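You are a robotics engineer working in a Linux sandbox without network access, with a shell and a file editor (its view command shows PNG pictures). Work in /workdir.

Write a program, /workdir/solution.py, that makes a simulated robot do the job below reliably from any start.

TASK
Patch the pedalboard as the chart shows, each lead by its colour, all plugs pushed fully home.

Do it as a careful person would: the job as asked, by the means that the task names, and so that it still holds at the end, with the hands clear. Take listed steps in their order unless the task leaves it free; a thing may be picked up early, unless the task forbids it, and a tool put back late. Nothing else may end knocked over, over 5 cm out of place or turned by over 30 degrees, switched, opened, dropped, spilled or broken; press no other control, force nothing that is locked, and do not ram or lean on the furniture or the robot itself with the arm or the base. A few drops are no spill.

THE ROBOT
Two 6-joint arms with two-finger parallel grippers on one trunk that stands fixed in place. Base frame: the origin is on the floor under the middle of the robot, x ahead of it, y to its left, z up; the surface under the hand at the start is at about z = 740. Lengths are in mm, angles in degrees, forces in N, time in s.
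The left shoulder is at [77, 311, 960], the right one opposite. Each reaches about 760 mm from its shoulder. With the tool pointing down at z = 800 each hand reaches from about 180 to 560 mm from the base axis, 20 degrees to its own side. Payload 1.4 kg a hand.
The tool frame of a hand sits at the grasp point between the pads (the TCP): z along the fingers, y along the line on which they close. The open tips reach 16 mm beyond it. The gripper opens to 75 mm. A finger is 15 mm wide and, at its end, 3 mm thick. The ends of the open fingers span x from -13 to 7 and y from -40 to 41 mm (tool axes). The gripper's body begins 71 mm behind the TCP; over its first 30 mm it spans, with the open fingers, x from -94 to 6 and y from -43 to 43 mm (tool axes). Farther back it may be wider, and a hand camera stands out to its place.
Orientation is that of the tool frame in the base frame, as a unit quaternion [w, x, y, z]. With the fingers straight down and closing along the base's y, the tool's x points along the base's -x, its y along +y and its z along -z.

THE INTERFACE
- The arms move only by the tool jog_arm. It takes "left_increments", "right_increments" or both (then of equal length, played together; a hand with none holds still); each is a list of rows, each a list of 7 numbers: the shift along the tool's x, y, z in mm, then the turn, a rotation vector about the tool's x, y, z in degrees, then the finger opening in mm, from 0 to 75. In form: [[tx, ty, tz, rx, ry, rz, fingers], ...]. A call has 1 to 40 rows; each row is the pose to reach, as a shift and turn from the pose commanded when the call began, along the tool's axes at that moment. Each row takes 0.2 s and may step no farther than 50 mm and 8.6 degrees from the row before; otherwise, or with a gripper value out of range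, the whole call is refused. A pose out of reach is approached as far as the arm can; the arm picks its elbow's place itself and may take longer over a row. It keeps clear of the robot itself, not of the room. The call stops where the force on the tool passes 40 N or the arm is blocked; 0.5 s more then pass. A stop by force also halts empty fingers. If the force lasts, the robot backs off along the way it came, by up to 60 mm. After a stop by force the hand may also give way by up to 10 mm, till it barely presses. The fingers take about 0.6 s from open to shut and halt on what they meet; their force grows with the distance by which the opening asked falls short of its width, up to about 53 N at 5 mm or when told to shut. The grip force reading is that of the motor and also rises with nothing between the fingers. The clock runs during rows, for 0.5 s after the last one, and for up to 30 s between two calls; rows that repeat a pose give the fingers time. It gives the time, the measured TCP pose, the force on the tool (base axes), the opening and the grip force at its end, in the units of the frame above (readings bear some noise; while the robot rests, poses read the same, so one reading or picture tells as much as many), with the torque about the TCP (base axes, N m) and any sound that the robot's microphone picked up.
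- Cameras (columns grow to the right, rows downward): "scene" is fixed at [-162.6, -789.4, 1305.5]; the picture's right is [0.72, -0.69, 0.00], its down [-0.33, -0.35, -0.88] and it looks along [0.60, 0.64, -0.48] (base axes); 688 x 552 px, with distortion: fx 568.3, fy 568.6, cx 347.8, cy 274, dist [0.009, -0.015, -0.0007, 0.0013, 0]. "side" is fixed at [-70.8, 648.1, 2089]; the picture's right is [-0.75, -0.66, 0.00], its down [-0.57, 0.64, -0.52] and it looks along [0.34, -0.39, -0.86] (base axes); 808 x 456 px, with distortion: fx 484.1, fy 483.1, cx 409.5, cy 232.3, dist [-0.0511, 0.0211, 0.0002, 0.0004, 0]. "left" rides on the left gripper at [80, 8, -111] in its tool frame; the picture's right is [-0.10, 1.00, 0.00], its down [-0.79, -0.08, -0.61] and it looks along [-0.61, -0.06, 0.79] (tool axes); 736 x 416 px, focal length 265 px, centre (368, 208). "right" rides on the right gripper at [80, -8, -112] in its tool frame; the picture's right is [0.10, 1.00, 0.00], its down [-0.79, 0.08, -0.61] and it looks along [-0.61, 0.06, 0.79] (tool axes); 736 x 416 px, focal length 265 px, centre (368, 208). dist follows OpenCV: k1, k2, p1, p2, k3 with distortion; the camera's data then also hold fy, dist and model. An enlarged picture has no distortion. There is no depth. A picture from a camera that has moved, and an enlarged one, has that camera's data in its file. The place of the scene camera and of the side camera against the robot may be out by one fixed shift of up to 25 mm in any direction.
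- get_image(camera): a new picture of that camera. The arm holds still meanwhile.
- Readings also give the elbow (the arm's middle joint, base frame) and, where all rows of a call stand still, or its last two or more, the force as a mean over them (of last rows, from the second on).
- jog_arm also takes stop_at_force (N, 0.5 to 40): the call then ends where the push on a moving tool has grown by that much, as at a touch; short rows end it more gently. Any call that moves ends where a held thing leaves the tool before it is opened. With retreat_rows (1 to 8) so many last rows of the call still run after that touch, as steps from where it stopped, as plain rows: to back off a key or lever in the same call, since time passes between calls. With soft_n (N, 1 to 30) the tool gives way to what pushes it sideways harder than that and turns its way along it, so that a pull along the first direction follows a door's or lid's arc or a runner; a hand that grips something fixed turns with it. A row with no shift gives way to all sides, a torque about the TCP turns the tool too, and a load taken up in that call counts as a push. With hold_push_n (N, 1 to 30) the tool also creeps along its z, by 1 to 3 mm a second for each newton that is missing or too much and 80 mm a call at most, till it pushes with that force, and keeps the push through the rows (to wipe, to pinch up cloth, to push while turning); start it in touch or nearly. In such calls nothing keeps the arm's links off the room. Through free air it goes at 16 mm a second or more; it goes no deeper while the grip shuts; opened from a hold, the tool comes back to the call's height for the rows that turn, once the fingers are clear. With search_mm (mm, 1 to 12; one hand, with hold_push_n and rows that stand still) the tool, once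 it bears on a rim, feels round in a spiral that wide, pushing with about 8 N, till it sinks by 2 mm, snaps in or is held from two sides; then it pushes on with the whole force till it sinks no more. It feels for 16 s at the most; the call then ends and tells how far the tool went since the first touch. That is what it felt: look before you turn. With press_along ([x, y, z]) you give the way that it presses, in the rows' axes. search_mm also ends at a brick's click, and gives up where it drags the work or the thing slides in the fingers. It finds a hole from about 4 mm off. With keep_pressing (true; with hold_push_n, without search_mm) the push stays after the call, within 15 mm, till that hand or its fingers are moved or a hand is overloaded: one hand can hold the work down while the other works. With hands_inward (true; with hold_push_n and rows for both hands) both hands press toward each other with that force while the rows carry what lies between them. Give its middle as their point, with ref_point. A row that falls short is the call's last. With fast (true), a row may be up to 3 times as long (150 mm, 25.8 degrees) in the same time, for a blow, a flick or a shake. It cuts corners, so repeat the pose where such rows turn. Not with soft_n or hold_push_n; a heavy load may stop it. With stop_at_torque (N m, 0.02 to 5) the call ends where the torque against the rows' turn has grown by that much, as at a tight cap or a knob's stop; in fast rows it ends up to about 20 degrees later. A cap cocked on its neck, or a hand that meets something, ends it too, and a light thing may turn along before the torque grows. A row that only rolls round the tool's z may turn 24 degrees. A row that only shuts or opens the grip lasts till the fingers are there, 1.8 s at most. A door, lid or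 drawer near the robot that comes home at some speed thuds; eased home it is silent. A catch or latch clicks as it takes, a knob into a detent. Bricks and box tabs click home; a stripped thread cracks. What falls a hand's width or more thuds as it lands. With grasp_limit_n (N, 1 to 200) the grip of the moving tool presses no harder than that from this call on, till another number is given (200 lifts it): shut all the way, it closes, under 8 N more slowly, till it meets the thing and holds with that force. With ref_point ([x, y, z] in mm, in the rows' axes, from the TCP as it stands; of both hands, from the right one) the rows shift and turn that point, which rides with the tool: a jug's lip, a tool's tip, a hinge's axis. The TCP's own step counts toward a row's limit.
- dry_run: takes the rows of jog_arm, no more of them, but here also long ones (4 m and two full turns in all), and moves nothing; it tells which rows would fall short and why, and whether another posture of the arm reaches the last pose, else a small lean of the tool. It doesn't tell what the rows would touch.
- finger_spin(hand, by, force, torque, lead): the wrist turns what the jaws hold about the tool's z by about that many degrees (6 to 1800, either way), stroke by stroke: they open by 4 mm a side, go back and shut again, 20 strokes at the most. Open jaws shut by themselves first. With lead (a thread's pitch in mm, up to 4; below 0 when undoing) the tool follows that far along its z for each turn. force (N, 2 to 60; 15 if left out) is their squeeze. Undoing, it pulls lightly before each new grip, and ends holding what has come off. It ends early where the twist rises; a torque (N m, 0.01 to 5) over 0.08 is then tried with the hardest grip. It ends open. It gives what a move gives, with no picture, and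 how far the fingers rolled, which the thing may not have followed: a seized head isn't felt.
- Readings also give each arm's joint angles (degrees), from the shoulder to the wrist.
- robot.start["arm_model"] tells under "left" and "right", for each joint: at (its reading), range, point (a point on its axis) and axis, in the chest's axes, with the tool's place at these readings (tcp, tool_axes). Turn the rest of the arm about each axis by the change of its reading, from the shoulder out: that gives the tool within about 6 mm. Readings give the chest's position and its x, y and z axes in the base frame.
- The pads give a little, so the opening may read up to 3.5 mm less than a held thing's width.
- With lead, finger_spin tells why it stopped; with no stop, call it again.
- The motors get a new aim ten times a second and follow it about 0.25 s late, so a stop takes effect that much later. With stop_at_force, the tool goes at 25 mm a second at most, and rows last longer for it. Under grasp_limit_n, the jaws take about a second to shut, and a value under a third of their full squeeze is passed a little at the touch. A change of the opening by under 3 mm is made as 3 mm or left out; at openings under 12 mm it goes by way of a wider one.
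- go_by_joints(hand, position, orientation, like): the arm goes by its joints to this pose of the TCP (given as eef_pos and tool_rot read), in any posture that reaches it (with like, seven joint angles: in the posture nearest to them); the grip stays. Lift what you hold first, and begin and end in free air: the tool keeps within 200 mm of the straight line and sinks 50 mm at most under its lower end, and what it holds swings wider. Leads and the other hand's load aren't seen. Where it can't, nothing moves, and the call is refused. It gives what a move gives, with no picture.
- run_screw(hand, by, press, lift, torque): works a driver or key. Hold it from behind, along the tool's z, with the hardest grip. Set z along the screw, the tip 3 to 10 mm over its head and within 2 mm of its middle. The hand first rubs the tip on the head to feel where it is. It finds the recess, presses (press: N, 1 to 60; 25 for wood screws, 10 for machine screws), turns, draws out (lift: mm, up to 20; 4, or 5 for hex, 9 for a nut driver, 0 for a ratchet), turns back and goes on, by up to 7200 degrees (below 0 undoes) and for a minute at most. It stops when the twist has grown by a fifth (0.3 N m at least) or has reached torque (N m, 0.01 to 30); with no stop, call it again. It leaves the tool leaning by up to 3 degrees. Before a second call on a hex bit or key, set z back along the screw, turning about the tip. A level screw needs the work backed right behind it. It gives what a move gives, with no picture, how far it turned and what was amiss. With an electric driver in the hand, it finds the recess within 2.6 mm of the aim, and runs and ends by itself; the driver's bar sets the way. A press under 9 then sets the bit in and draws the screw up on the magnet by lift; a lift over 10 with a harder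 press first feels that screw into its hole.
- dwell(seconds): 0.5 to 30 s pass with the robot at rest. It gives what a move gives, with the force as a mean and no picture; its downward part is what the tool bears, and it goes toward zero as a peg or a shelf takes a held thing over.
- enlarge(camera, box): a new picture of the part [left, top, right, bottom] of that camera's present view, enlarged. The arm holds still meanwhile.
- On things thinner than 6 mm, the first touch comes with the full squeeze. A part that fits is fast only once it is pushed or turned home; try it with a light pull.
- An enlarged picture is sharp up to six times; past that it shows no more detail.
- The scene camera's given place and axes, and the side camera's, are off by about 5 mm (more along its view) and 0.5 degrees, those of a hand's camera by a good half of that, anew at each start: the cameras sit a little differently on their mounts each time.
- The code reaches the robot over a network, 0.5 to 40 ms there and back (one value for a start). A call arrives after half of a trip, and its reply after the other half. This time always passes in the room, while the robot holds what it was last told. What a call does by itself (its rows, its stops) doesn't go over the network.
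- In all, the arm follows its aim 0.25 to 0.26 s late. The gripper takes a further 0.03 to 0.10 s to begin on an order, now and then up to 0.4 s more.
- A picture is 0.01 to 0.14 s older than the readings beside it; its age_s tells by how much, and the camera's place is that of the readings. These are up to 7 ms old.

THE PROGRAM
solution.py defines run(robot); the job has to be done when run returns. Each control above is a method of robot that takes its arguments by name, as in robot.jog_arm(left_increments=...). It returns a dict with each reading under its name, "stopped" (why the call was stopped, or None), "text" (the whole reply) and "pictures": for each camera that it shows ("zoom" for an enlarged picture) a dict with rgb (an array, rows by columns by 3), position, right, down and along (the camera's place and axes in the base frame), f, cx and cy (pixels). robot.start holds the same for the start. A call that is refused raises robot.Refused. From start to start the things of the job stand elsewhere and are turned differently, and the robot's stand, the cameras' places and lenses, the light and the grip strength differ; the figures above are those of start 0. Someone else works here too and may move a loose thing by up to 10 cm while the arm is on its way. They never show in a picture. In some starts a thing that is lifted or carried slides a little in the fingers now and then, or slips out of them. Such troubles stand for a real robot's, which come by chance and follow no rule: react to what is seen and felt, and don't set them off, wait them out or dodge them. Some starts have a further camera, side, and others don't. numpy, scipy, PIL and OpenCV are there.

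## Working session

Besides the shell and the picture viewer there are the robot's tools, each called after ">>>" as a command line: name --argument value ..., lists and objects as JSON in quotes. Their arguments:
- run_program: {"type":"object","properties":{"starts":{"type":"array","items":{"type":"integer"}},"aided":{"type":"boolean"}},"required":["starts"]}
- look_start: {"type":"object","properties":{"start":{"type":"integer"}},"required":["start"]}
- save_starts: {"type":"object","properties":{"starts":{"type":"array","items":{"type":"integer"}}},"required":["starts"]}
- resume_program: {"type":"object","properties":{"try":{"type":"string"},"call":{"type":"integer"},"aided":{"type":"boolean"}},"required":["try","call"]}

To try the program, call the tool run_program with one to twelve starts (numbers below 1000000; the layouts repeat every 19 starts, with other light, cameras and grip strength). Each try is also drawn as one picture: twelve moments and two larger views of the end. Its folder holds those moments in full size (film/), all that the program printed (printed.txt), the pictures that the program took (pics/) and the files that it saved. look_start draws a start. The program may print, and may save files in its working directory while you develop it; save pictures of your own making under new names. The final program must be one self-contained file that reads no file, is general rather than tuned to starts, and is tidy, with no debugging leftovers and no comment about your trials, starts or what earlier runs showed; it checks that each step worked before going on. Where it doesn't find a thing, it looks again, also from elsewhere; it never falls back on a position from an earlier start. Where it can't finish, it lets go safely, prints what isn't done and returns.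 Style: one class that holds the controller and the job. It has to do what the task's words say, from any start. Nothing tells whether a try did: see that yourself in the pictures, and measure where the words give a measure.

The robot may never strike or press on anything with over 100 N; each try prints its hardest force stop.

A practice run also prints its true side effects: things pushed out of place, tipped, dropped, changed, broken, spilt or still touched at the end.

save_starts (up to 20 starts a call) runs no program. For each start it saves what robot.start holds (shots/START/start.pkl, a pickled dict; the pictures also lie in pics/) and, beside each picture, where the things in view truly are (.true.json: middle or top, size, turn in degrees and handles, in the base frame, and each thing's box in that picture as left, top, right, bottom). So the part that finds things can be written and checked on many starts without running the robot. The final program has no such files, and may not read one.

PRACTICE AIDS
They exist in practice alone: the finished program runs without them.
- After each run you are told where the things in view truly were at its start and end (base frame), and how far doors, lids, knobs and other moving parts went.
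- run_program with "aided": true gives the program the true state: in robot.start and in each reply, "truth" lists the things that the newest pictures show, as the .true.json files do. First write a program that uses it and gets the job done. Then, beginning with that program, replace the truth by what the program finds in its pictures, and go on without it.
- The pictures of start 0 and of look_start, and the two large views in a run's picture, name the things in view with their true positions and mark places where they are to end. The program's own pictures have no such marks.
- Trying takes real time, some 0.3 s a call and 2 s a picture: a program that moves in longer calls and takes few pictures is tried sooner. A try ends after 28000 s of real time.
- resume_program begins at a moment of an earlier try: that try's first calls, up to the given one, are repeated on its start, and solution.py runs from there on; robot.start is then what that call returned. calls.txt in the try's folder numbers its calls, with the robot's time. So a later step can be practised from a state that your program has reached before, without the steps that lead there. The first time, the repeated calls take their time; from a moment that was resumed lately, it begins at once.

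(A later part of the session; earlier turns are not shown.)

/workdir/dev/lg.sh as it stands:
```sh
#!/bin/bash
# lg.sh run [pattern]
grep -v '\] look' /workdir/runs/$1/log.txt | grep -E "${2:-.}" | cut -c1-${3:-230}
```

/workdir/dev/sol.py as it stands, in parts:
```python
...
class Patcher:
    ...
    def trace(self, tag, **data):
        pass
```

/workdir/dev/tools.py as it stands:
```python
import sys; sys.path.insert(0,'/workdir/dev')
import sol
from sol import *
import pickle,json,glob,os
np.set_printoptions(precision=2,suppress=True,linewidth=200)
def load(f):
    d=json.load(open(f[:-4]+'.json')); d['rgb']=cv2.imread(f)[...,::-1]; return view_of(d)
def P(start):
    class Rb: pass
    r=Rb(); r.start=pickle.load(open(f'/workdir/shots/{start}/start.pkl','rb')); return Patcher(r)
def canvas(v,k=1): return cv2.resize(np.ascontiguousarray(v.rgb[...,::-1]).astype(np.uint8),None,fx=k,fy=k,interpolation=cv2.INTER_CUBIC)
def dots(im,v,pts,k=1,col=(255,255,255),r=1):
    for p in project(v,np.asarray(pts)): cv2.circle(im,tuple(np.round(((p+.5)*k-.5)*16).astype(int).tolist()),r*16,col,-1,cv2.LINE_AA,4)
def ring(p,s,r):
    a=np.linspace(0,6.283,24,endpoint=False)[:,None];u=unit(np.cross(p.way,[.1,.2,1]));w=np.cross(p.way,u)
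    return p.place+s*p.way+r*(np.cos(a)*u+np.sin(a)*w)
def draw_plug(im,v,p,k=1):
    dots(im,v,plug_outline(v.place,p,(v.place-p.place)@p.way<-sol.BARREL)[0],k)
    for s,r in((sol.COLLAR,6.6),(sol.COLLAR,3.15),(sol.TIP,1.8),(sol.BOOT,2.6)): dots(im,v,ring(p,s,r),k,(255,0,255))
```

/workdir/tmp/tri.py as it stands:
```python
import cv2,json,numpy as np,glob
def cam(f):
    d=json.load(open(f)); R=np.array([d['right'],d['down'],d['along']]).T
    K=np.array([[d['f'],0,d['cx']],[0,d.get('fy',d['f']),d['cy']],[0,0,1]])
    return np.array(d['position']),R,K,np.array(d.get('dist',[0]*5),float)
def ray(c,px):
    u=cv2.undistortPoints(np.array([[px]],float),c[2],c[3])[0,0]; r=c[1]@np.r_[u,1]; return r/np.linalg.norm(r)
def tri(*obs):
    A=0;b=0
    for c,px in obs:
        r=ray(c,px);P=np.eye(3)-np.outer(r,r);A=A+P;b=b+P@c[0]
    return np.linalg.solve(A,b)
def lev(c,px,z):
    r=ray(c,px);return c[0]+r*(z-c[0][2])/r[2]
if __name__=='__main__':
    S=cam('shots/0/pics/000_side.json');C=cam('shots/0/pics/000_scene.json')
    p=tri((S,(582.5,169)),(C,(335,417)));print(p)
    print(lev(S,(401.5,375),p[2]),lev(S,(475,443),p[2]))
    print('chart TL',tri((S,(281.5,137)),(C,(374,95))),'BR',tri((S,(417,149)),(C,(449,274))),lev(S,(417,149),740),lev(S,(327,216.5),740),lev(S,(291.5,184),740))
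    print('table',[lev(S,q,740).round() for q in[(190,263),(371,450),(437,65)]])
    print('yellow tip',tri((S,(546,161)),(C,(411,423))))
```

```bash
cd /workdir && cat src/a_geom.py src/b_board.py
```

```text
"""Patches a pedalboard as its chart shows, with two soft arms that are guided by their hand cameras."""
from types import SimpleNamespace as Record

import cv2
import numpy as np
from scipy.optimize import least_squares
from scipy.spatial.transform import Rotation

HANDS = ("left", "right")
SIDE = {"left": 1, "right": -1}
JOINTS = [0, 1, 3, 4, 5, 6]  # the entries of a joint reading that move
UP = np.array([0.0, 0.0, 1.0])
TABLE = 740.0


# ---------------------------------------------------------------- geometry

def unit(v):
    return v / (np.linalg.norm(v, axis=-1, keepdims=True) + 1e-12)


def turn(vector):
    """Rotation matrix of a rotation vector in degrees."""
    return cv2.Rodrigues(np.radians(np.asarray(vector, float)))[0]


def turn_of(matrix):
    return np.degrees(Rotation.from_matrix(matrix).as_rotvec())


def wrap(angle):
    return (angle + 180.0) % 360.0 - 180.0


def heading(v):
    return np.degrees(np.arctan2(v[1], v[0]))


def toward(yaw):
    return np.array([np.cos(np.radians(yaw)), np.sin(np.radians(yaw)), 0.0])


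def tool_axes(yaw, lean, bank=0.0):
    """A tool that points down, leans its fingers toward yaw, and has its camera behind them."""
    return turn([0, 0, yaw]) @ turn([bank, 0, 0]) @ turn([0, -lean, 0]) @ np.diag([-1.0, 1.0, -1.0])


def yaw_of(axes):
    return heading(axes[:, 1]) - 90


def slope_of(way):
    return np.degrees(np.arcsin(np.clip(way[2], -1, 1)))


def forward(arm, q, jacobian=False):
    """Place and axes of the tool at joint angles q; on request also their change per degree."""
    axes, shift, lines, points = np.eye(3), np.zeros(3), [], []
    for axis, point, angle in zip(arm.axes, arm.points, q - arm.zero):
        lines.append(axes @ axis)
        points.append(axes @ point + shift)
        step = turn(axis * angle)
        shift = shift + axes @ (point - step @ point)
        axes = axes @ step
    place, axes = axes @ arm.tcp + shift, axes @ arm.tool
    if not jacobian:
        return place, axes
    lines = np.array(lines)
    return place, axes, np.vstack([np.radians(np.cross(lines, place - np.array(points))).T, lines.T])


def inverse(arm, place, axes, margin=0.0):
    """Joint angles, elbow up, that put the tool there and keep a margin to the limits; or None."""
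    wrist = place - axes @ arm.wrist - arm.points[0]
    swing = heading(wrist) * arm.axes[0, 2]
    weight = np.array([1, 1, 1, 3, 3, 3.0])
    q = np.array([swing, 25, 90, 50, 90, 0.0])
    q[5] = np.clip(np.sign(arm.axes[5, 2]) * wrap(heading(axes[:, 1]) - 90 - heading(wrist)), -110, 110)
    for _ in range(25):
        now, now_axes, jac = forward(arm, q, True)
        miss = np.r_[place - now, turn_of(axes @ now_axes.T)]
        if np.abs(miss).max() < 0.01:
            room = np.minimum(q - arm.limits[:, 0], arm.limits[:, 1] - q)
            return q if room.min() >= margin and q[2] >= 25 + margin else None
        jac = jac * weight[:, None]
        step = np.linalg.solve(jac.T @ jac + 0.01 * np.eye(6), jac.T @ (miss * weight))
        q = np.clip(q + step * min(1.0, 25 / np.abs(step).max()), arm.limits[:, 0], arm.limits[:, 1])
    return None


# ---------------------------------------------------------------- cameras

def project(view, points):
    local = (points - view.place) @ view.axes
    return view.f * local[..., :2] / np.maximum(local[..., 2:], 1.0) + view.centre


def rays(view, pixels):
    flat = (np.asarray(pixels, float) - view.centre) / view.f
    return np.concatenate([flat, np.ones(flat.shape[:-1] + (1,))], -1) @ view.axes.T


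def on_level(view, pixels, z):
    """Where the rays through these pixels meet the level plane z."""
    ray = rays(view, pixels)
    return view.place + ray * (z - view.place[2]) / np.minimum(ray[..., 2:], -1e-3)


def placed(view, place, axes):
    return Record(**{**vars(view), "place": place, "axes": axes})


def nudged(view, step, pivot):
    spin = turn(step[:3])
    return placed(view, pivot + spin @ (view.place - pivot) + step[3:6], spin @ view.axes)


def sample(image, pixels):
    grid = pixels.reshape(len(pixels), -1, 2).astype(np.float32)
    found = cv2.remap(image, grid, None, cv2.INTER_LINEAR, borderMode=cv2.BORDER_REPLICATE)
    return found.reshape(pixels.shape[:-1] + image.shape[2:])


def inside(view, pixels, border=3):
    height, width = view.rgb.shape[:2]
    return ((pixels > border) & (pixels < [width - 1 - border, height - 1 - border])).all(-1)


# ---------------------------------------------------------------- edges

def find_edges(view, points, tangents, outward, tints, reach, floor=5.0):
    """Searches across each model edge point for the step where its tint falls off outward.

    Returns the indices of the points that were found, their pixels and the search directions.
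    """
    if len(points) == 0:
        return np.zeros(0, int), np.zeros((0, 2)), np.zeros((0, 2))
    at = project(view, points)
    along = unit(project(view, points + 0.2 * tangents) - at)
    across = np.c_[-along[:, 1], along[:, 0]]
    across *= np.sign(((project(view, points + 0.2 * outward) - at) * across).sum(1))[:, None]
    steps = np.arange(-reach - 1.5, reach + 1.51, 0.5)
    line = at[:, None] + across[:, None] * steps[None, :, None]
    profile = sum(sample(view.rgb, line + along[:, None] * side) for side in (-1, 0, 1)) / 3
    profile = (profile * tints[:, None]).sum(2)
    fall = profile[:, :-2] - profile[:, 2:]
    fall = (fall[:, :-2] + fall[:, 1:-1] + fall[:, 2:]) / 3
    peak = (fall[:, 1:-1] * (1 - 0.5 * (steps[3:-3] / reach) ** 2)).argmax(1) + 1
    before, best, after = (fall[np.arange(len(at)), peak + k] for k in (-1, 0, 1))
    offset = steps[peak + 2] + 0.25 * (before - after) / np.minimum(before - 2 * best + after, -1e-6)
    found = np.flatnonzero((best > floor) & (best >= before) & (best >= after))
    return found, (at + across * offset[:, None])[found], across[found]


def robust_step(residual, start, prior, scale, rounds=4):
    """Minimises outlier-proof pixel residuals plus a Gaussian prior about zero.

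    Returns the solution, its information matrix and the residuals.
    """
    x = np.array(start, float)
    for _ in range(rounds):
        miss = residual(x)
        jac = np.array([(residual(x + step) - miss) / 0.01 for step in 0.01 * np.eye(len(x))]).T
        weight = 1 / (1 + (miss / scale) ** 2) / (3 * scale) ** 2
        information = (jac * weight[:, None]).T @ jac + prior
        x = x - np.linalg.solve(information, jac.T @ (weight * miss) + prior @ x)
    return x, information, residual(x)


# ---------------------------------------------------------------- the pedalboard
# Its frame: x into the jacks, y to the left, z up from the table.

PEDALS = ("junction", "tuner", "reverb", "boost")
JACK_NAMES = ("junction guitar", "junction amp", "tuner in", "tuner out",
              "reverb in", "reverb out", "boost in", "boost out")
JACKS = np.array([[-54.3, y + side, 47.0] for y in (150, 50, -50, -150) for side in (20, -20)])
BOXES = [(np.array([-54, y - 39, 29.0]), np.array([54, y + 39, 75.1]), 4.0) for y in (150, 50, -50, -150)]
BOXES += [(np.array([-56, -215, 12.5]), np.array([56, 215, 29.3]), 3.5),
          (np.array([-100, -240, 0.0]), np.array([70, 240, 9.0]), 0.0)]
PLATE, WORK_BOARD, WOOD, HOLE, DISPLAY, NUT = range(4, 10)
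SHADES = np.array([[25, 25, 28], [225, 225, 225], [20, 150, 155], [230, 120, 20], [20, 20, 22],
                   [160, 162, 160], [150, 105, 65], [15, 15, 15], [30, 30, 30], [130, 125, 115]], float)


def cast(origin, directions):
    """For each ray, the box of the board that it meets first (or WOOD) and how far along."""
    hits = []
    directions = np.where(np.abs(directions) < 1e-9, 1e-9, directions)
    for low, high, radius in BOXES:
        a, b = (low + 0.3 * radius - origin) / directions, (high - 0.3 * radius - origin) / directions
        near, far = np.minimum(a, b).max(1), np.maximum(a, b).min(1)
        hits.append(np.where((near < far) & (near > 0), near, np.inf))
    hits = np.array(hits + [np.full(len(directions), 1e6)])
    return hits.argmin(0), hits.min(0)


def board_outline(eye):
    """Points on the board's edges as seen from eye: place, tangent, outward direction and part."""
    rows, axes = [], np.eye(3)

    def add(points, tangent, outward, part):
        rows.append(np.hstack(np.broadcast_arrays(points, tangent, outward) + (np.full((len(points), 1), part),)))

    for part, (low, high, radius) in enumerate(BOXES):
        for a, b, c in ((0, 1, 2), (1, 2, 0), (2, 0, 1)):
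            count = ((12, 10, 5), (12, 40, 0), (16, 44, 0))[max(0, part - 3)][a]
            for sb, sc in ((-1, -1), (-1, 1), (1, -1), (1, 1)) if count else ():
                points = np.zeros((count, 3))
                points[:, a] = np.linspace(low[a] + radius + 3, high[a] - radius - 3, count)
                points[:, b] = high[b] - radius if sb > 0 else low[b] + radius
                points[:, c] = high[c] - radius if sc > 0 else low[c] + radius
                out = unit(np.cross(axes[a], points[0] - eye))
                out *= np.sign(out[b] * sb + out[c] * sc)
                if part == WORK_BOARD and points[0, 2] > 0:
                    add(points, axes[a], axes[b] * sb if b != 2 else axes[c] * sc, part)
                elif part != WORK_BOARD and min(out[b] * sb, out[c] * sc) > 0.02:
                    add(points + radius * out, axes[a], out, part)
    angles = np.arange(12) * np.pi / 6
    ring = np.c_[0 * angles, np.cos(angles), np.sin(angles)]
    for jack in JACKS if eye[0] < -90 else ():
        add(jack + 3.3 * ring, np.cross(ring, axes[0]), ring, HOLE)
    for side, x in ((-1, -42.7), (1, -14.1)):
        y = 50 + 25.8 * side
        add(np.linspace([-40, y, 75.4], [-17, y, 75.4], 6), axes[0], side * axes[1], DISPLAY)
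        add(np.linspace([x, 27, 75.4], [x, 73, 75.4], 8), axes[1], side * axes[0], DISPLAY)
    rows = np.vstack(rows)
    return rows[:, :3], rows[:, 3:6], rows[:, 6:9], rows[:, 9].astype(int)


def board_edges(view, reach, hidden):
    """Matches the visible outline of the board; returns points, pixels, normals and the number sought."""
    points, tangents, outward, parts = board_outline(view.place)
    at, sight = project(view, points), points - view.place
    distance = np.linalg.norm(sight, axis=1)
    seen = inside(view, at) & (sight @ view.axes[:, 2] > 30) & (sample(hidden, at[None])[0] == 0)
    seen &= (1 - cast(view.place, sight)[1]) * distance < np.where(parts <= PLATE, 6, 1)
    aside = unit(np.cross(sight, tangents))
    aside *= (np.sign((aside * outward).sum(1)) * np.maximum(1.5, 2.5 * distance / view.f))[:, None]
    beyond, within = cast(view.place, sight + aside)[0], cast(view.place, sight - aside)[0]
    seen &= ((parts > WOOD) | (within == parts)) & ((parts > PLATE) | (beyond != parts))
    beyond = np.select([parts == HOLE, parts == DISPLAY, parts == WORK_BOARD], [NUT, 1, WOOD], beyond)
    tints = SHADES[parts] - SHADES[beyond]
    seen &= np.linalg.norm(tints, axis=1) > 75
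    tints = unit(tints)
    tints[parts == WORK_BOARD] = [-0.55, 0, 0.83]
    found, pixels, normals = find_edges(view, points[seen], tangents[seen], outward[seen], tints[seen], reach)
    return points[seen][found], pixels, normals, int(seen.sum())


def hsv_of(rgb, blur=0.8):
    smooth = cv2.GaussianBlur(rgb.astype(np.float32), (0, 0), blur) / 255
    return cv2.split(cv2.cvtColor(smooth, cv2.COLOR_RGB2HSV))


def pedal_masks(rgb):
    """Pixels in the colours of the four pedals, in their order."""
    hue, sat, val = hsv_of(rgb)
    return (val < 0.24, (sat < 0.2) & (val > 0.6), (hue > 160) & (hue < 195) & (sat > 0.47) & (val > 0.22),
            (hue > 12) & (hue < 38) & (sat > 0.72) & (val > 0.35))


def guess_board(view, hidden):
    """The x, y and yaw at which the pedals' tops best cover their colours, and how well (0 to 1)."""
    poses = np.stack(np.meshgrid(np.arange(320, 640, 10), np.arange(-260, 261, 10), np.arange(-40, 41, 5)), -1).reshape(-1, 3)
    cos, sin = np.cos(np.radians(poses[:, 2:])), np.sin(np.radians(poses[:, 2:]))
    score = 0
    for (low, high, _), mask in zip(BOXES, pedal_masks(view.rgb)):
        top = [(x, y, high[2], 1) for x in (-48, 0, 46) for y in (low[1] + 6, high[1] - 6)]
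        x, y, z, weight = np.array(top + [(-54, low[1] + 39, z, 1) for z in (36, 52)]
                                   + [(-58, low[1] + 39, 18, -1), (70, low[1] + 39, high[2], -1)]).T
        at = project(view, np.stack(np.broadcast_arrays(poses[:, :1] + x * cos - y * sin, poses[:, 1:2] + x * sin + y * cos,
                                                        z + TABLE), -1))
        votes = cv2.blur(np.where(hidden > 0, 0, mask).astype(np.float32), (3, 3))
        score = score + (sample(votes, at) * inside(view, at)) @ weight * (0.3 if low[1] > 100 else 1)
    return poses[score.argmax()], score.max() / 26.4


def board_shift(view, hidden, span):
    """The turn of the camera, within span pixels, that lays the model's pedals on their colours."""
    height, width = view.rgb.shape[:2]
    grid = np.stack(np.meshgrid(np.arange(0, width, 2), np.arange(0, height, 2)), -1)
    parts = cast(view.place, rays(view, grid.reshape(-1, 2)))[0].reshape(grid.shape[:2])
    if not (parts < PLATE).any():
        return np.zeros(3)
    score = 0
    for part, mask in enumerate(pedal_masks(view.rgb)):
        votes = np.where(hidden > 0, 0, mask - 0.3)[::2, ::2].astype(np.float32)
        shape = (parts == part) | ((parts == PLATE) & (part == 0))
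        score = score + cv2.matchTemplate(np.pad(votes, span // 2), shape.astype(np.float32), cv2.TM_CCORR) \
            * (0.4 if part == 0 else 1)
    shift = (np.array(np.unravel_index(score.argmax(), score.shape))[::-1] - span // 2) * 2
    middle = grid[parts < PLATE].mean(0)
    return np.degrees(np.cross(unit(rays(view, middle + shift)), unit(rays(view, middle))))


def fit_board(view, pivot, covariance, hidden):
    """Corrects a view (in the board's frame) whose error about pivot has that covariance.

    Returns the correction, its covariance, and how many edge points agree of how many sought.
    """
    prior = np.linalg.inv(covariance)
    distance = np.linalg.norm(pivot - view.place)
    doubt = view.f * np.sqrt(np.trace(covariance[3:, 3:])) / distance + 100 * np.radians(
        np.sqrt(np.trace(covariance[:3, :3])))
    step, information, agree, sought = np.zeros(6), prior, 0, 0
    if doubt > 9:
        spin = board_shift(view, hidden, 2 * int(min(2 * doubt, 90) / 2))
        step = np.r_[spin, view.place - pivot - turn(spin) @ (view.place - pivot)]
    for reach in (12, 9, 6, 4, 2.5, 2.5)[0 if doubt > 9 else 2:]:
        points, pixels, normals, sought = board_edges(nudged(view, step, pivot), reach, hidden)
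        if len(points) < 12:
            return step, covariance, 0, sought
        step, information, miss = robust_step(
            lambda x: ((project(nudged(view, x, pivot), points) - pixels) * normals).sum(1),
            step, prior, max(0.45, reach / 6))
        agree = int((np.abs(miss) < 0.9).sum())
    return step, np.linalg.inv(information), agree, sought
```

```bash
cd /workdir && dev/lg.sh 012_start14 | tail -90; ls runs/012_start14/pics | tr '\n' ' '
```

```text
[3] guess [520  40   0] 0.66837236409386
[3] board step=[ 0.65  2.18 -1.22  0.22 -0.44 -3.71] agree=378 sought=401 sd=[0.09 0.23 0.06 0.18 0.16 0.3 ]
[5] centre shift=[-0.67 -1.74 -1.32] miss=0.89
[7] board step=[ 0.05 -0.2  -0.06  0.91  2.05  1.31] agree=199 sought=223 sd=[0.18 0.28 0.13 0.34 0.27 0.41]
[9] board step=[-0.05  0.03 -0.12 -1.37  2.7  -2.14] agree=294 sought=329 sd=[0.09 0.18 0.11 0.25 0.16 0.21]
[9] [ 0.19 -0.05  0.37  1.75 -0.41  0.26] [506.2   43.65 739.74   1.26]
[12] found [(array([431.63, 457.38, 747.  ]), -168, np.float64(0.88)), (array([425.42, 499.15, 747.  ]), -176, np.float64(0.84))]
[15] examine place=[427.78 500.69 748.45] yaw=-172.43 slope=0.1 score=0.89 share=0.95 sd=[0.98 0.07 1.05 0.35 0.69]
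[19] settle tries=3 miss=[-0.87 -0.34  0.01] spin=[-0.14  0.3  -0.16]
[20] examine place=[427.07 499.65 750.3 ] yaw=-172.29 slope=0.62 score=0.8 share=0.93 sd=[0.7  0.06 0.61 0.27 0.46]
[23] settle tries=2 miss=[-0.22 -0.23  0.42] spin=[-0.11  0.47 -0.11]
[24] examine place=[427.09 498.13 748.57] yaw=-172.41 slope=0.62 score=0.78 share=0.88 sd=[0.76 0.06 0.53 0.28 0.43]
[26] settle tries=2 miss=[-0.16 -0.14 -0.19] spin=[ 0.02  0.22 -0.04]
[27] picked w=13.0 F=[1.1 1.  0.2] place=[ 2.27 -0.   11.05] way=[ 0.94  0.   -0.35]
[29] True
[30] c0 [([393.0, 492.0, 900.0], 185.0, 89), ([426.0, 451.0, 748.0], 223.0, 81)]
[31] True
[32] c0 [([426.0, 442.0, 1017.0], 190.0, 90), ([484.0, 431.0, 770.0], 294.0, 33)]
[33] True
[34] c1 [([347.0, 396.0, 1098.0], 215.0, 89), ([426.0, 454.0, 797.0], 15.0, 3)]
[34] False
[35] c2 [([346.0, 396.0, 1098.0], 215.0, 90), ([423.0, 450.0, 797.0], 14.0, 4)]
[35] False
[36] lay1050 [([346.0, 396.0, 1098.0], 215.0, 90), ([423.0, 448.0, 796.0], 14.0, 4)]
[37] True
[38] lay1000 [([311.0, 274.0, 998.0], 262.0, 90), ([387.0, 422.0, 771.0], 15.0, 31)]
[39] True
[40] lay930 [([310.0, 214.0, 928.0], 263.0, 90), ([401.0, 402.0, 749.0], 51.0, 79)]
[41] True
[42] lay850 [([306.0, 175.0, 849.0], 263.0, 90), ([400.0, 400.0, 747.0], 31.0, 90)]
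[43] True
[44] lay790 [([306.0, 168.0, 787.0], 264.0, 89), ([404.0, 396.0, 747.0], 29.0, 90)]
[45] True
[46] lay760 [([307.0, 198.0, 759.0], 263.0, 90), ([412.0, 391.0, 747.0], 11.0, 90)]
[47] True
[48] lay749 [([310.0, 215.0, 748.0], 263.0, 90), ([415.0, 389.0, 747.0], 4.0, 90)]
[51] laid [([317.0, 216.0, 747.0], 293.0, 90), ([415.0, 389.0, 747.0], 4.0, 90)]
[54] found [(array([300.32, 227.64, 747.  ]), -72, np.float64(0.89)), (array([391.5 , 386.62, 747.  ]), 8, np.float64(0.88))]
[57] examine place=[302.31 231.92 749.43] yaw=-68.02 slope=0.77 score=0.87 share=0.77 sd=[0.32 0.93 0.84 0.35 0.64]
[58] settle tries=0 miss=[ 0.89 -0.53 -0.42] spin=[-0.08 -0.52 -0.2 ]
[59] examine place=[301.67 230.54 749.53] yaw=-68.04 slope=0.67 score=0.85 share=0.79 sd=[0.29 0.82 0.54 0.27 0.43]
[63] settle tries=3 miss=[0.82 0.34 0.08] spin=[ 0.12  0.01 -0.15]
[64] examine place=[301.82 229.47 748.89] yaw=-68.1 slope=0.67 score=0.77 share=0.77 sd=[0.33 0.93 0.44 0.27 0.4 ]
[66] settle tries=2 miss=[1.19 0.   0.6 ] spin=[ 0.03 -0.05 -0.09]
[67] picked w=13.0 F=[-2.2  1.1  3.6] place=[-2.37  0.   13.57] way=[-0.87 -0.    0.5 ]
[69] hold place=[-5.8  -0.21 18.74] way=[-0.88 -0.01  0.48] pitch=28.79 share=0.65 sd=[0.69 0.07 0.99 0.3  0.47]
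[71] c3 [([350.0, 8.0, 785.0], 315.0, 87), ([365.0, 254.0, 747.0], 45.0, 90)]
[73] c4 [([377.0, -25.0, 786.0], 1.0, 88), ([331.0, 141.0, 747.0], 50.0, 90)]
[75] settle tries=1 miss=[ 1.08 -0.58 -0.51] spin=[-0.3  -0.3   0.45]
[76] board step=[ 0.35  0.46 -0.26 -2.24  1.31 -4.4 ] agree=210 sought=259 sd=[0.06 0.2  0.11 0.36 0.23 0.16]
[77] hold place=[-6.07 -0.26 19.15] way=[-0.88 -0.01  0.48] pitch=28.64 share=0.73 sd=[0.56 0.07 0.82 0.29 0.43]
[77] aim gap=28 off=[-30.9    1.89  -3.69]
[79] settle tries=1 miss=[ 0.61 -0.45 -0.64] spin=[-0.13 -0.26  0.24]
[80] board step=[ 0.22  0.18 -0.01 -0.07  1.63 -0.5 ] agree=94 sought=171 sd=[0.06 0.14 0.11 0.25 0.15 0.12]
[81] hold place=[-6.58 -0.35 19.94] way=[-0.88 -0.01  0.48] pitch=28.49 share=0.76 sd=[0.49 0.07 0.72 0.27 0.41]
[81] aim gap=12 off=[-11.85   1.77  -0.15]
[83] settle tries=1 miss=[ 0.09  0.53 -0.07] spin=[0.05 0.03 0.14]
[84] board step=[-0.16 -0.09  0.02  0.22 -0.69  0.11] agree=39 sought=94 sd=[0.08 0.14 0.14 0.34 0.14 0.16]
[85] hold place=[-6.7  -0.38 20.16] way=[-0.88 -0.01  0.48] pitch=28.44 share=0.71 sd=[0.48 0.07 0.71 0.28 0.42]
[85] aim gap=3 off=[-2.89 -0.59 -0.03]
[90] settle tries=5 miss=[ 0.25  0.24 -0.22] spin=[0.09 0.05 0.05]
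[90] aimed [-2.75 -0.24  0.22] [ 1. -0.  0.] F [-1.9  2.9  0.4] [-0.19  0.31 -0.11 -0.8  -0.   -0.34] []
[92] -2 [ 2.29 -1.98  0.27] [ 1. -0. -0.] F [-6.   5.6  0.5] [-0.46  1.31 -0.89  0.77 -0.66 -0.59] []
[93] -6 [ 3.8   0.06 -0.19] [ 1.  0. -0.] F [-6.8  6.4  0.4] [-0.6   1.57 -1.36  0.78  0.58 -0.82] []
[94] -12 [11.    0.15  0.39] [ 1.  0. -0.] F [-6.9  6.6  0.9] [-0.61  1.45 -0.98  0.3  -0.58 -0.92] []
[95] -20 [11.69  0.45 -0.23] [ 1.   -0.01 -0.02] F [-10.5   7.4   1.9] [-0.92  1.84 -1.15 -1.66 -0.12 -0.72] []
[96] push4 [14.45  0.01  1.05] [1. 0. 0.] F [ 3.3 -6.   0.1] [-0.34 -1.69  0.35 -4.06  3.3   0.61] []
[97] push8 [21.11  2.18 -0.  ] [1.   0.   0.01] F [-14.3   5.5   0.2] [-2.23  0.89 -2.55 -5.88  5.12 -0.33] []
[98] push12 [25.19  2.86 -0.01] [1. 0. 0.] F [-20.    8.1   1.8] [ -3.55   0.57  -3.05 -10.35   7.44  -0.62] []
[99] push16 [37.16  4.37  0.61] [1.   0.02 0.02] F [-21.2   5.9  -1. ] [ -3.88  -0.02  -3.65 -13.67   9.88  -0.59] []
[100] stop text=stopped in row 4 (left hand): the arm was blocked; the commanded pose is now the measured one
[100] push20 [34.67  2.12  0.1 ] [1.   0.01 0.01] F [ 0.6 -1.1  0.7] [0. 0. 0. 0. 0. 0.] []
[101] stop text=stopped in row 15 (left hand): the arm was blocked; the commanded pose is now the measured one
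[101] push24 [71.83 -6.15 21.11] [0.99 0.07 0.15] F [ 0.6 -2.7 -4.1] [0. 0. 0. 0. 0. 0.] []
[102] stop text=stopped in row 15 (left hand): the arm was blocked; the commanded pose is now the measured one
[102] push28 [80.76 -7.1  21.5 ] [0.98 0.09 0.19] F [ 0.5 -2.3 -4.4] [0. 0. 0. 0. 0. 0.] []
[104] hold place=[-3.09 -0.38 14.9 ] way=[-0.86 -0.02  0.51] pitch=30.9 share=0.36 sd=[0.7  0.08 1.04 0.4  0.57]
[105] pushed [([507.0, -35.0, 789.0], 9.0, 88), ([338.0, 126.0, 747.0], 94.0, 90)]
[106] relax [ 79.26 -10.02   1.28] [1.   0.03 0.  ] F [-9.7  3.3 -0.1] [-1.15  1.92 -1.73  2.17  0.81 -3.71] []
[111] done [([507.0, -35.0, 787.0], 9.0, 90), ([338.0, 126.0, 747.0], 94.0, 90)]
000_left.json 000_left.png 000_right.json 000_right.png 000_scene.json 000_scene.png 000_side.json 000_side.png 003_left.json 003_left.png 006_zoom.json 006_zoom.png 008_left.json 008_left.png 011_left.json 011_left.png 014_left.json 014_left.png 018_zoom.json 018_zoom.png 024_zoom.json 024_zoom.png 028_zoom.json 028_zoom.png 036_scene.json 036_scene.png 038_scene.json 038_scene.png 040_scene.json 040_scene.png 041_scene.json 041_scene.png 042_scene.json 042_scene.png 044_scene.json 044_scene.png 046_scene.json 046_scene.png 048_scene.json 048_scene.png 050_scene.json 050_scene.png 052_scene.json 052_scene.png 054_scene.json 054_scene.png 057_scene.json 057_scene.png 061_left.json 061_left.png 065_zoom.json 065_zoom.png 067_zoom.json 067_zoom.png 072_zoom.json 072_zoom.png 078_zoom.json 078_zoom.png 081_scene.json 081_scene.png 083_scene.json 083_scene.png 086_left.json 086_left.png 087_zoom.json 087_zoom.png 090_zoom.json 090_zoom.png 091_zoom.json 091_zoom.png 095_zoom.json 095_zoom.png 096_zoom.json 096_zoom.png 102_zoom.json 102_zoom.png 117_zoom.json 117_zoom.png 118_zoom.json 118_zoom.png 119_scene.json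 119_scene.png 123_left.json 123_left.png 124_zoom.json 124_zoom.png 125_scene.json 125_scene.png 
```

View /workdir/start0/pics/000_scene.png

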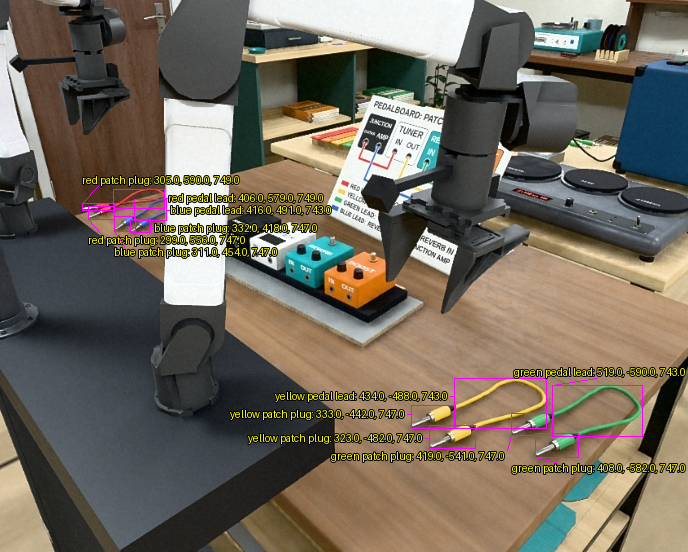

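```bash
cd /workdir && cat > tmp/hold.py <<'EOF'
import sys; sys.path.insert(0,'/workdir/dev')
from tools import *
run='runs/012_start14'
tr=pickle.load(open(run+'/trace.pkl','rb'))
files=sorted(glob.glob(run+'/pics/*.png'))
looks=[t for t in tr if t['tag']=='look']
mine=[f for f in files if ('zoom' in f or 'left' in f) and '/000_' not in f]
print(len(looks),len(mine))
pic={t['call']:f for t,f in zip(looks,mine)}
ims=[]
for t in tr:
    if t['tag']=='hold' and t['call'] in (69,85):
        v=t['view']; v.rgb=cv2.imread(pic[t['call']])[...,::-1].astype(np.float32)
        print(pic[t['call']],v.f,v.place,t['plug'].place)
        im=canvas(v,2); ims.append(im.copy()); draw_plug(im,v,t['plug'],2); ims.append(im)
ims=[i[:,380:1100] for i in ims]
cv2.imwrite('tmp/a.jpg',np.hstack(ims[:3]))
EOF
python3 tmp/hold.py
```

```text
24 24
runs/012_start14/pics/078_zoom.png 1297.6 [  78.6     6.55 -112.6 ] [-5.8  -0.21 18.74]
runs/012_start14/pics/096_zoom.png 1361.6 [  78.6     6.55 -112.6 ] [-6.7  -0.38 20.16]
```

View /workdir/tmp/a.jpg

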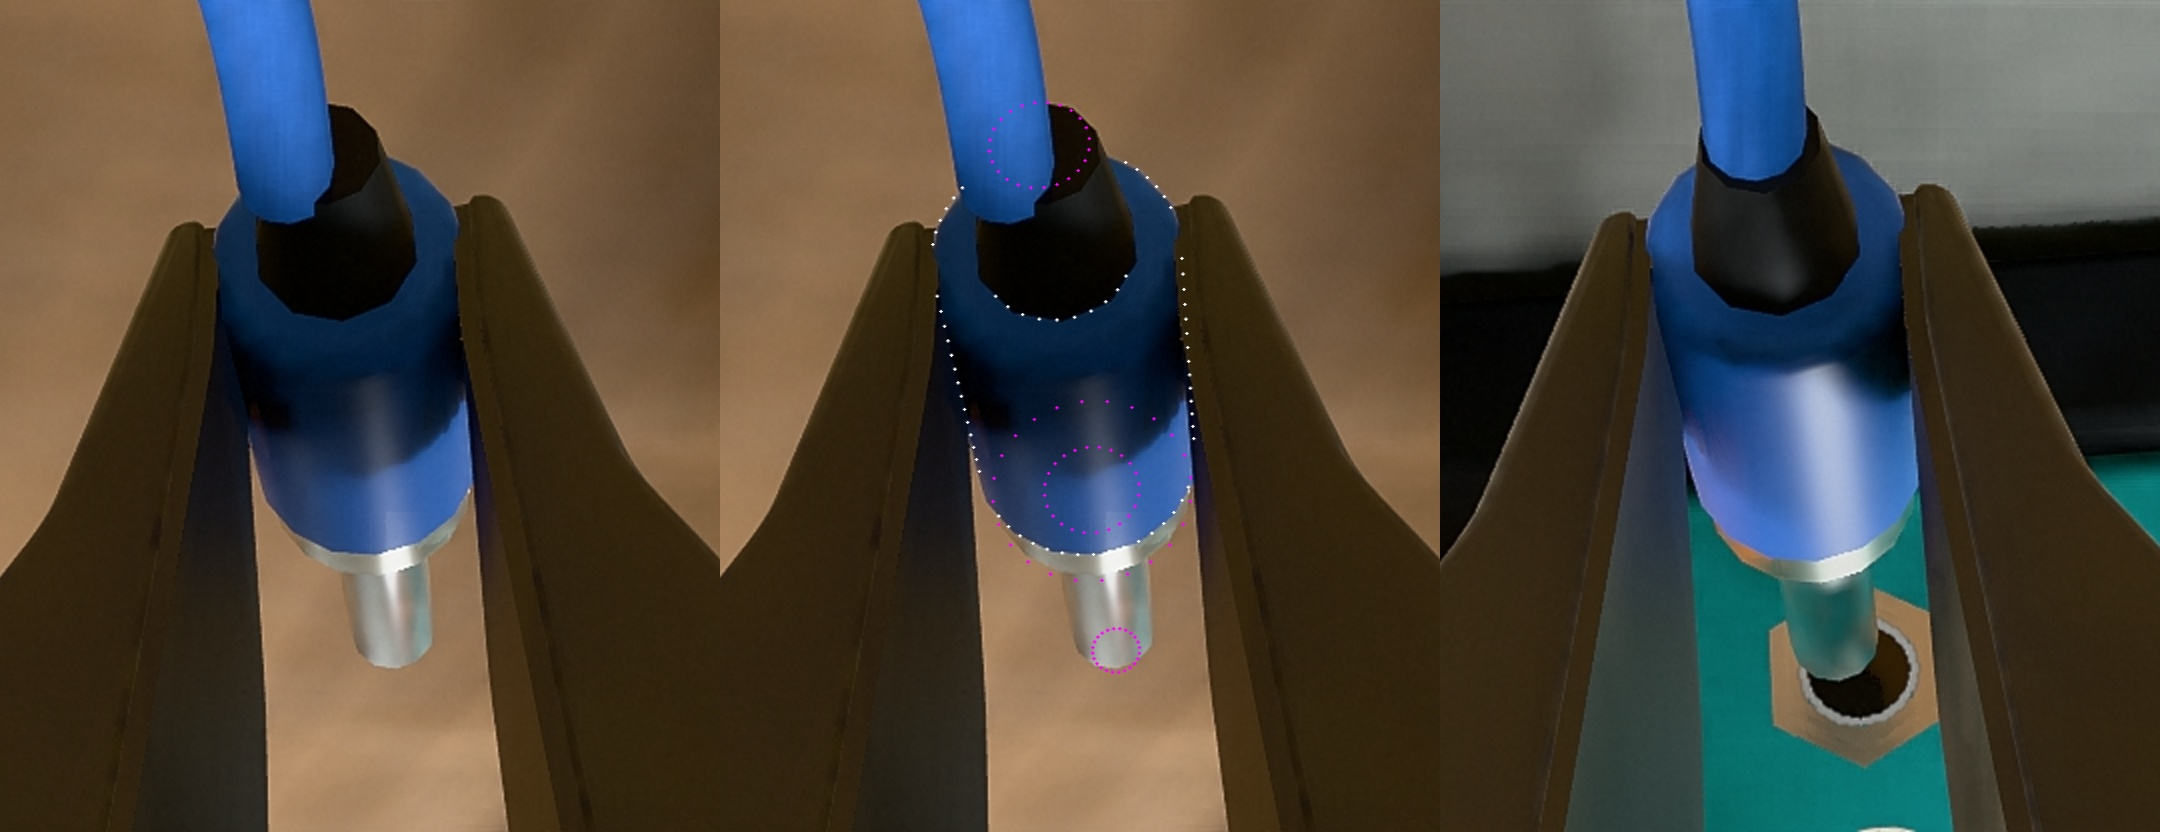

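```bash
cd /workdir && ls shots/0 shots/0/pics && python3 - <<'EOF'
import json
d=json.load(open('/workdir/shots/0/pics/000_scene.true.json'))
print(json.dumps(d)[:2500])
EOF
cat tmp/top.py
```

```text
shots/0:
pics
start.pkl

shots/0/pics:
000_left.json
000_left.png
000_left.true.json
000_right.json
000_right.png
000_right.true.json
000_scene.json
000_scene.png
000_scene.true.json
000_side.json
000_side.png
000_side.true.json
{"time_s": 0.0, "things": [{"name": "red pedal lead", "centre": [406.0, 579.0, 749.0], "corners": [[465.0, 563.0, 743.0], [467.0, 593.0, 750.0], [339.0, 583.0, 746.0], [332.0, 566.0, 747.0]], "top_z": 755.0, "box": [113, 189, 164, 208]}, {"name": "red patch plug", "centre": [305.0, 590.0, 749.0], "size": [14.0, 14.0, 70.0], "yaw": 77.0, "tilt": 93, "foot_top_z": [738.0, 759.0], "box": [82, 203, 114, 210]}, {"name": "red patch plug", "centre": [299.0, 556.0, 747.0], "size": [14.0, 14.0, 70.0], "yaw": 107.0, "tilt": 89, "foot_top_z": [738.0, 756.0], "box": [88, 206, 114, 219]}, {"name": "yellow pedal lead", "centre": [434.0, -488.0, 743.0], "corners": [[482.0, -525.0, 742.0], [493.0, -479.0, 742.0], [367.0, -450.0, 747.0], [357.0, -491.0, 747.0]], "top_z": 747.0, "box": [454, 378, 546, 428]}, {"name": "yellow patch plug", "centre": [333.0, -442.0, 747.0], "size": [14.0, 14.0, 70.0], "yaw": -104.0, "tilt": 90, "foot_top_z": [740.0, 754.0], "box": [411, 405, 455, 428]}, {"name": "yellow patch plug", "centre": [323.0, -482.0, 747.0], "size": [14.0, 14.0, 70.0], "yaw": -104.0, "tilt": 90, "foot_top_z": [740.0, 754.0], "box": [429, 425, 475, 448]}, {"name": "green pedal lead", "centre": [519.0, -590.0, 743.0], "corners": [[560.0, -627.0, 742.0], [579.0, -582.0, 742.0], [453.0, -551.0, 747.0], [442.0, -591.0, 747.0]], "top_z": 747.0, "box": [552, 385, 642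, 436]}, {"name": "green patch plug", "centre": [419.0, -541.0, 747.0], "size": [14.0, 14.0, 70.0], "yaw": -105.0, "tilt": 90, "foot_top_z": [740.0, 754.0], "box": [511, 413, 553, 435]}, {"name": "green patch plug", "centre": [408.0, -582.0, 747.0], "size": [14.0, 14.0, 70.0], "yaw": -105.0, "tilt": 90, "foot_top_z": [740.0, 754.0], "box": [535, 433, 578, 457]}, {"name": "blue pedal lead", "centre": [416.0, 491.0, 743.0], "corners": [[363.0, 435.0, 747.0], [471.0, 500.0, 742.0], [446.0, 540.0, 742.0], [341.0, 472.0, 747.0]], "top_z": 747.0, "box": [134, 199, 166, 220]}, {"name": "blue patch plug", "centre": [311.0, 454.0, 747.0], "size": [14.0, 14.0, 70.0], "yaw": -60.0, "tilt": 90, "foot_top_z": [740.0, 754.0], "box": [114, 216, 135, 231]}, {"name": "blue patch plug", "centre": [332.0, 418.0, 747.0], "size": [14.0, 14.0, 70.0], "yaw": -60.0, "tilt": 90, "foot_top_z": [740.0, 754.0], "box": [130, 219, 150, 232]}]}
import sys,os; sys.path.insert(0,'tmp')
from tri import *
ims=[]
for s in range(19):
    X,Y=np.meshgrid(np.arange(850,50,-3.),np.arange(750,-750,-3.),indexing='ij')
    Pw=np.stack([X,Y,0*X+743],-1).reshape(-1,3)
    name='side' if os.path.exists(f'shots/{s}/pics/000_side.png') else 'scene'
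    c=cam(f'shots/{s}/pics/000_{name}.json'); im=cv2.imread(f'shots/{s}/pics/000_{name}.png')
    px=cv2.projectPoints((Pw-c[0])@c[1],np.zeros(3),np.zeros(3),c[2],c[3])[0].reshape(X.shape+(2,)).astype(np.float32)
    o=cv2.remap(im,px,None,cv2.INTER_LINEAR)
    f=lambda p:(int((750-p[1])/3),int((850-p[0])/3))
    T={}
    for n in os.listdir(f'shots/{s}/pics'):
        if n.endswith('true.json'):
            for t in json.load(open(f'shots/{s}/pics/'+n))['things']: T[(t['name'],tuple(t['centre']))]=t
    C=dict(red=(0,0,255),blue=(255,80,0),green=(0,200,0),yellow=(0,230,255))
    for t in T.values():
        if 'patch plug' in t['name']:
            w=np.array([np.sin(np.radians(t['yaw'])),-np.cos(np.radians(t['yaw']))]); p=np.array(t['centre'][:2])
            cv2.arrowedLine(o,f(p-35*w),f(p+35*w),C[t['name'].split()[0]],2,tipLength=.3)
        if 'pedal lead' in t['name']: cv2.polylines(o,[np.array([f(p) for p in t['corners']])],True,C[t['name'].split()[0]],1)
    for y in(300,-300): cv2.circle(o,f((60,y)),4,(255,255,255),-1)
    cv2.line(o,f((150,435)),f((150,-435)),(255,255,255)); cv2.line(o,f((250,600)),f((250,-600)),(255,0,255))
    cv2.putText(o,str(s),(4,20),0,.7,(0,255,255),2); ims.append(o)
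ims.append(ims[0]*0)
cv2.imwrite('tmp/a.jpg',np.vstack([np.hstack(ims[i:i+4]) for i in range(0,20,4)]))
```

```bash
cd /workdir && cat > tmp/lay.py <<'EOF'
import sys; sys.path.insert(0,'/workdir/dev')
from tools import *
out={}
for s in range(19):
    T={}
    for n in os.listdir(f'shots/{s}/pics'):
        if n.endswith('true.json'):
            for t in json.load(open(f'shots/{s}/pics/'+n))['things']: T[(t['name'],tuple(t['centre']))]=t
    if s==1: print({k[0] for k in T})
    b=[t for t in T.values() if 'board' in t['name'] and 'chart' not in t['name']]
    out[s]=list(T.values())
    print(s,[(t['name'],t['centre'],t.get('yaw')) for t in b],[(t['name'][0],*map(int,t['centre']),int((t['yaw']-90)%360)) for t in sorted(T.values(),key=lambda t:-t['centre'][1]) if 'patch plug' in t['name']])
pickle.dump(out,open('tmp/layouts.pkl','wb'))
EOF
python3 tmp/lay.py; python3 tmp/top.py
```

```text
0 [] [('r', 305, 590, 749, 347), ('r', 299, 556, 747, 17), ('b', 311, 454, 747, 210), ('b', 332, 418, 747, 210), ('y', 333, -442, 747, 166), ('y', 323, -482, 747, 166), ('g', 419, -541, 747, 165), ('g', 408, -582, 747, 165)]
{'yellow patch plug', 'patching work board', 'pedalboard', 'red pedal lead', 'blue pedal lead', 'red patch plug', 'yellow pedal lead', 'green patch plug', 'blue patch plug', 'green pedal lead'}
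1 [('pedalboard', [525.0, -55.0, 789.0], -88.0), ('patching work board', [510.0, -55.0, 751.0], -88.0)] [('r', 464, 465, 747, 172), ('r', 463, 422, 747, 172), ('b', 459, 355, 747, 199), ('b', 467, 312, 747, 201), ('y', 481, -527, 747, 198), ('g', 361, -545, 747, 205), ('y', 494, -568, 747, 198), ('g', 379, -583, 747, 205)]
2 [('pedalboard', [447.0, -43.0, 789.0], -105.0), ('patching work board', [432.0, -39.0, 751.0], -105.0)] [('r', 275, 529, 747, 212), ('r', 297, 493, 747, 212), ('b', 479, 468, 747, 204), ('b', 497, 430, 747, 204), ('y', 364, -434, 747, 154), ('y', 347, -472, 747, 154), ('g', 411, -554, 747, 179), ('g', 410, -592, 747, 181)]
3 [('pedalboard', [478.0, -53.0, 789.0], -86.0), ('patching work board', [463.0, -54.0, 751.0], -86.0)] [('r', 422, 558, 747, 170), ('r', 415, 517, 748, 170), ('b', 299, 465, 747, 206), ('b', 318, 428, 747, 206), ('y', 490, -355, 747, 199), ('y', 503, -395, 747, 199), ('g', 286, -468, 747, 168), ('g', 276, -509, 747, 167)]
4 [('pedalboard', [530.0, -45.0, 789.0], -105.0), ('patching work board', [516.0, -41.0, 751.0], -105.0)] [('r', 400, 544, 747, 182), ('r', 402, 502, 747, 182), ('b', 526, 463, 747, 172), ('b', 520, 422, 747, 172), ('y', 428, -434, 747, 201), ('y', 443, -473, 747, 201), ('g', 519, -536, 747, 162), ('g', 507, -576, 747, 162)]
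5 [] [('r', 310, 507, 747, 150), ('b', 533, 473, 747, 207), ('r', 289, 470, 747, 150), ('b', 552, 436, 747, 207), ('y', 497, -371, 747, 170), ('y', 490, -412, 747, 170), ('g', 330, -462, 747, 173), ('g', 325, -504, 747, 173)]
6 [('pedalboard', [479.0, 48.0, 789.0], -102.0), ('patching work board', [464.0, 51.0, 751.0], -102.0)] [('r', 429, 556, 747, 181), ('r', 428, 513, 747, 181), ('b', 303, 458, 747, 208), ('b', 323, 421, 747, 208), ('y', 452, -453, 747, 154), ('y', 435, -491, 747, 155), ('g', 469, -537, 747, 179), ('g', 467, -580, 747, 183)]
7 [('pedalboard', [513.0, 130.0, 789.0], -102.0), ('patching work board', [499.0, 133.0, 751.0], -102.0)] [('r', 538, 661, 747, 171), ('r', 532, 620, 747, 171), ('b', 446, 592, 747, 189), ('b', 452, 550, 747, 189), ('y', 574, -275, 747, 172), ('y', 568, -317, 747, 172), ('g', 442, -366, 747, 189), ('g', 449, -408, 747, 189)]
8 [] [('r', 493, 607, 747, 163), ('r', 480, 567, 747, 163), ('b', 355, 514, 747, 162), ('b', 342, 475, 747, 162), ('y', 508, -289, 747, 170), ('y', 500, -330, 747, 170), ('g', 380, -442, 747, 197), ('g', 393, -482, 747, 197)]
9 [('pedalboard', [462.0, -53.0, 789.0], -81.0), ('patching work board', [447.0, -55.0, 751.0], -81.0)] [('r', 297, 392, 747, 198), ('b', 488, 390, 747, 193), ('r', 310, 352, 747, 198), ('b', 498, 349, 747, 193), ('y', 319, -491, 747, 215), ('y', 343, -525, 747, 215), ('g', 430, -578, 747, 196), ('g', 442, -618, 747, 196)]
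10 [('pedalboard', [451.0, -112.0, 789.0], -86.0), ('patching work board', [436.0, -113.0, 751.0], -86.0)] [('b', 505, 373, 747, 157), ('r', 290, 350, 747, 165), ('b', 488, 334, 747, 157), ('r', 279, 309, 747, 165), ('y', 309, -532, 747, 155), ('y', 292, -570, 747, 155), ('g', 378, -589, 747, 202), ('g', 394, -627, 747, 202)]
11 [('pedalboard', [430.0, -3.0, 789.0], -99.0), ('patching work board', [415.0, -1.0, 751.0], -99.0)] [('r', 281, 527, 747, 211), ('r', 303, 491, 747, 211), ('b', 496, 444, 747, 193), ('b', 506, 403, 747, 192), ('y', 490, -429, 747, 190), ('y', 497, -471, 747, 189), ('g', 292, -501, 747, 148), ('g', 270, -537, 747, 148)]
12 [('pedalboard', [497.0, -107.0, 789.0], -79.0), ('patching work board', [482.0, -110.0, 751.0], -79.0)] [('r', 528, 514, 747, 196), ('r', 540, 473, 747, 196), ('b', 461, 419, 747, 200), ('b', 475, 379, 747, 200), ('y', 537, -486, 747, 176), ('y', 532, -528, 747, 177), ('g', 519, -581, 747, 183), ('g', 524, -622, 747, 183)]
13 [('pedalboard', [478.0, 54.0, 789.0], -80.0), ('patching work board', [464.0, 52.0, 751.0], -80.0)] [('r', 279, 501, 747, 204), ('r', 296, 463, 747, 204), ('b', 498, 455, 747, 168), ('b', 489, 414, 747, 168), ('y', 405, -446, 747, 192), ('y', 413, -487, 747, 192), ('g', 359, -546, 747, 184), ('g', 362, -587, 747, 183)]
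14 [('pedalboard', [517.0, 47.0, 789.0], -88.0), ('patching work board', [502.0, 47.0, 751.0], -88.0)] [('r', 437, 606, 747, 185), ('r', 440, 564, 747, 185), ('b', 425, 500, 747, 189), ('b', 431, 458, 747, 189), ('y', 544, -305, 747, 203), ('y', 561, -343, 747, 203), ('g', 394, -479, 747, 220), ('g', 421, -512, 747, 219)]
15 [] [('r', 520, 459, 747, 179), ('r', 519, 417, 747, 179), ('b', 394, 371, 747, 151), ('b', 374, 335, 747, 151), ('y', 560, -528, 747, 195), ('y', 571, -569, 747, 195), ('g', 383, -570, 747, 152), ('g', 363, -607, 747, 151)]
16 [('pedalboard', [422.0, -27.0, 789.0], -83.0), ('patching work board', [408.0, -29.0, 751.0], -83.0)] [('r', 415, 563, 747, 196), ('r', 427, 522, 747, 196), ('b', 411, 469, 747, 204), ('b', 428, 430, 747, 204), ('y', 323, -479, 747, 149), ('y', 302, -515, 747, 149), ('g', 431, -537, 747, 202), ('g', 446, -576, 747, 202)]
17 [('pedalboard', [459.0, 11.0, 789.0], -85.0), ('patching work board', [444.0, 10.0, 751.0], -85.0)] [('r', 318, 502, 747, 157), ('b', 464, 486, 748, 192), ('r', 302, 463, 747, 157), ('b', 472, 445, 747, 192), ('y', 317, -447, 747, 183), ('y', 319, -488, 747, 183), ('g', 387, -543, 747, 176), ('g', 384, -585, 747, 176)]
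18 [] [('r', 315, 565, 747, 196), ('r', 327, 524, 747, 196), ('b', 485, 423, 747, 220), ('b', 511, 391, 747, 220), ('y', 287, -442, 747, 187), ('y', 292, -484, 747, 187), ('g', 408, -540, 747, 164), ('g', 396, -581, 747, 164)]
```

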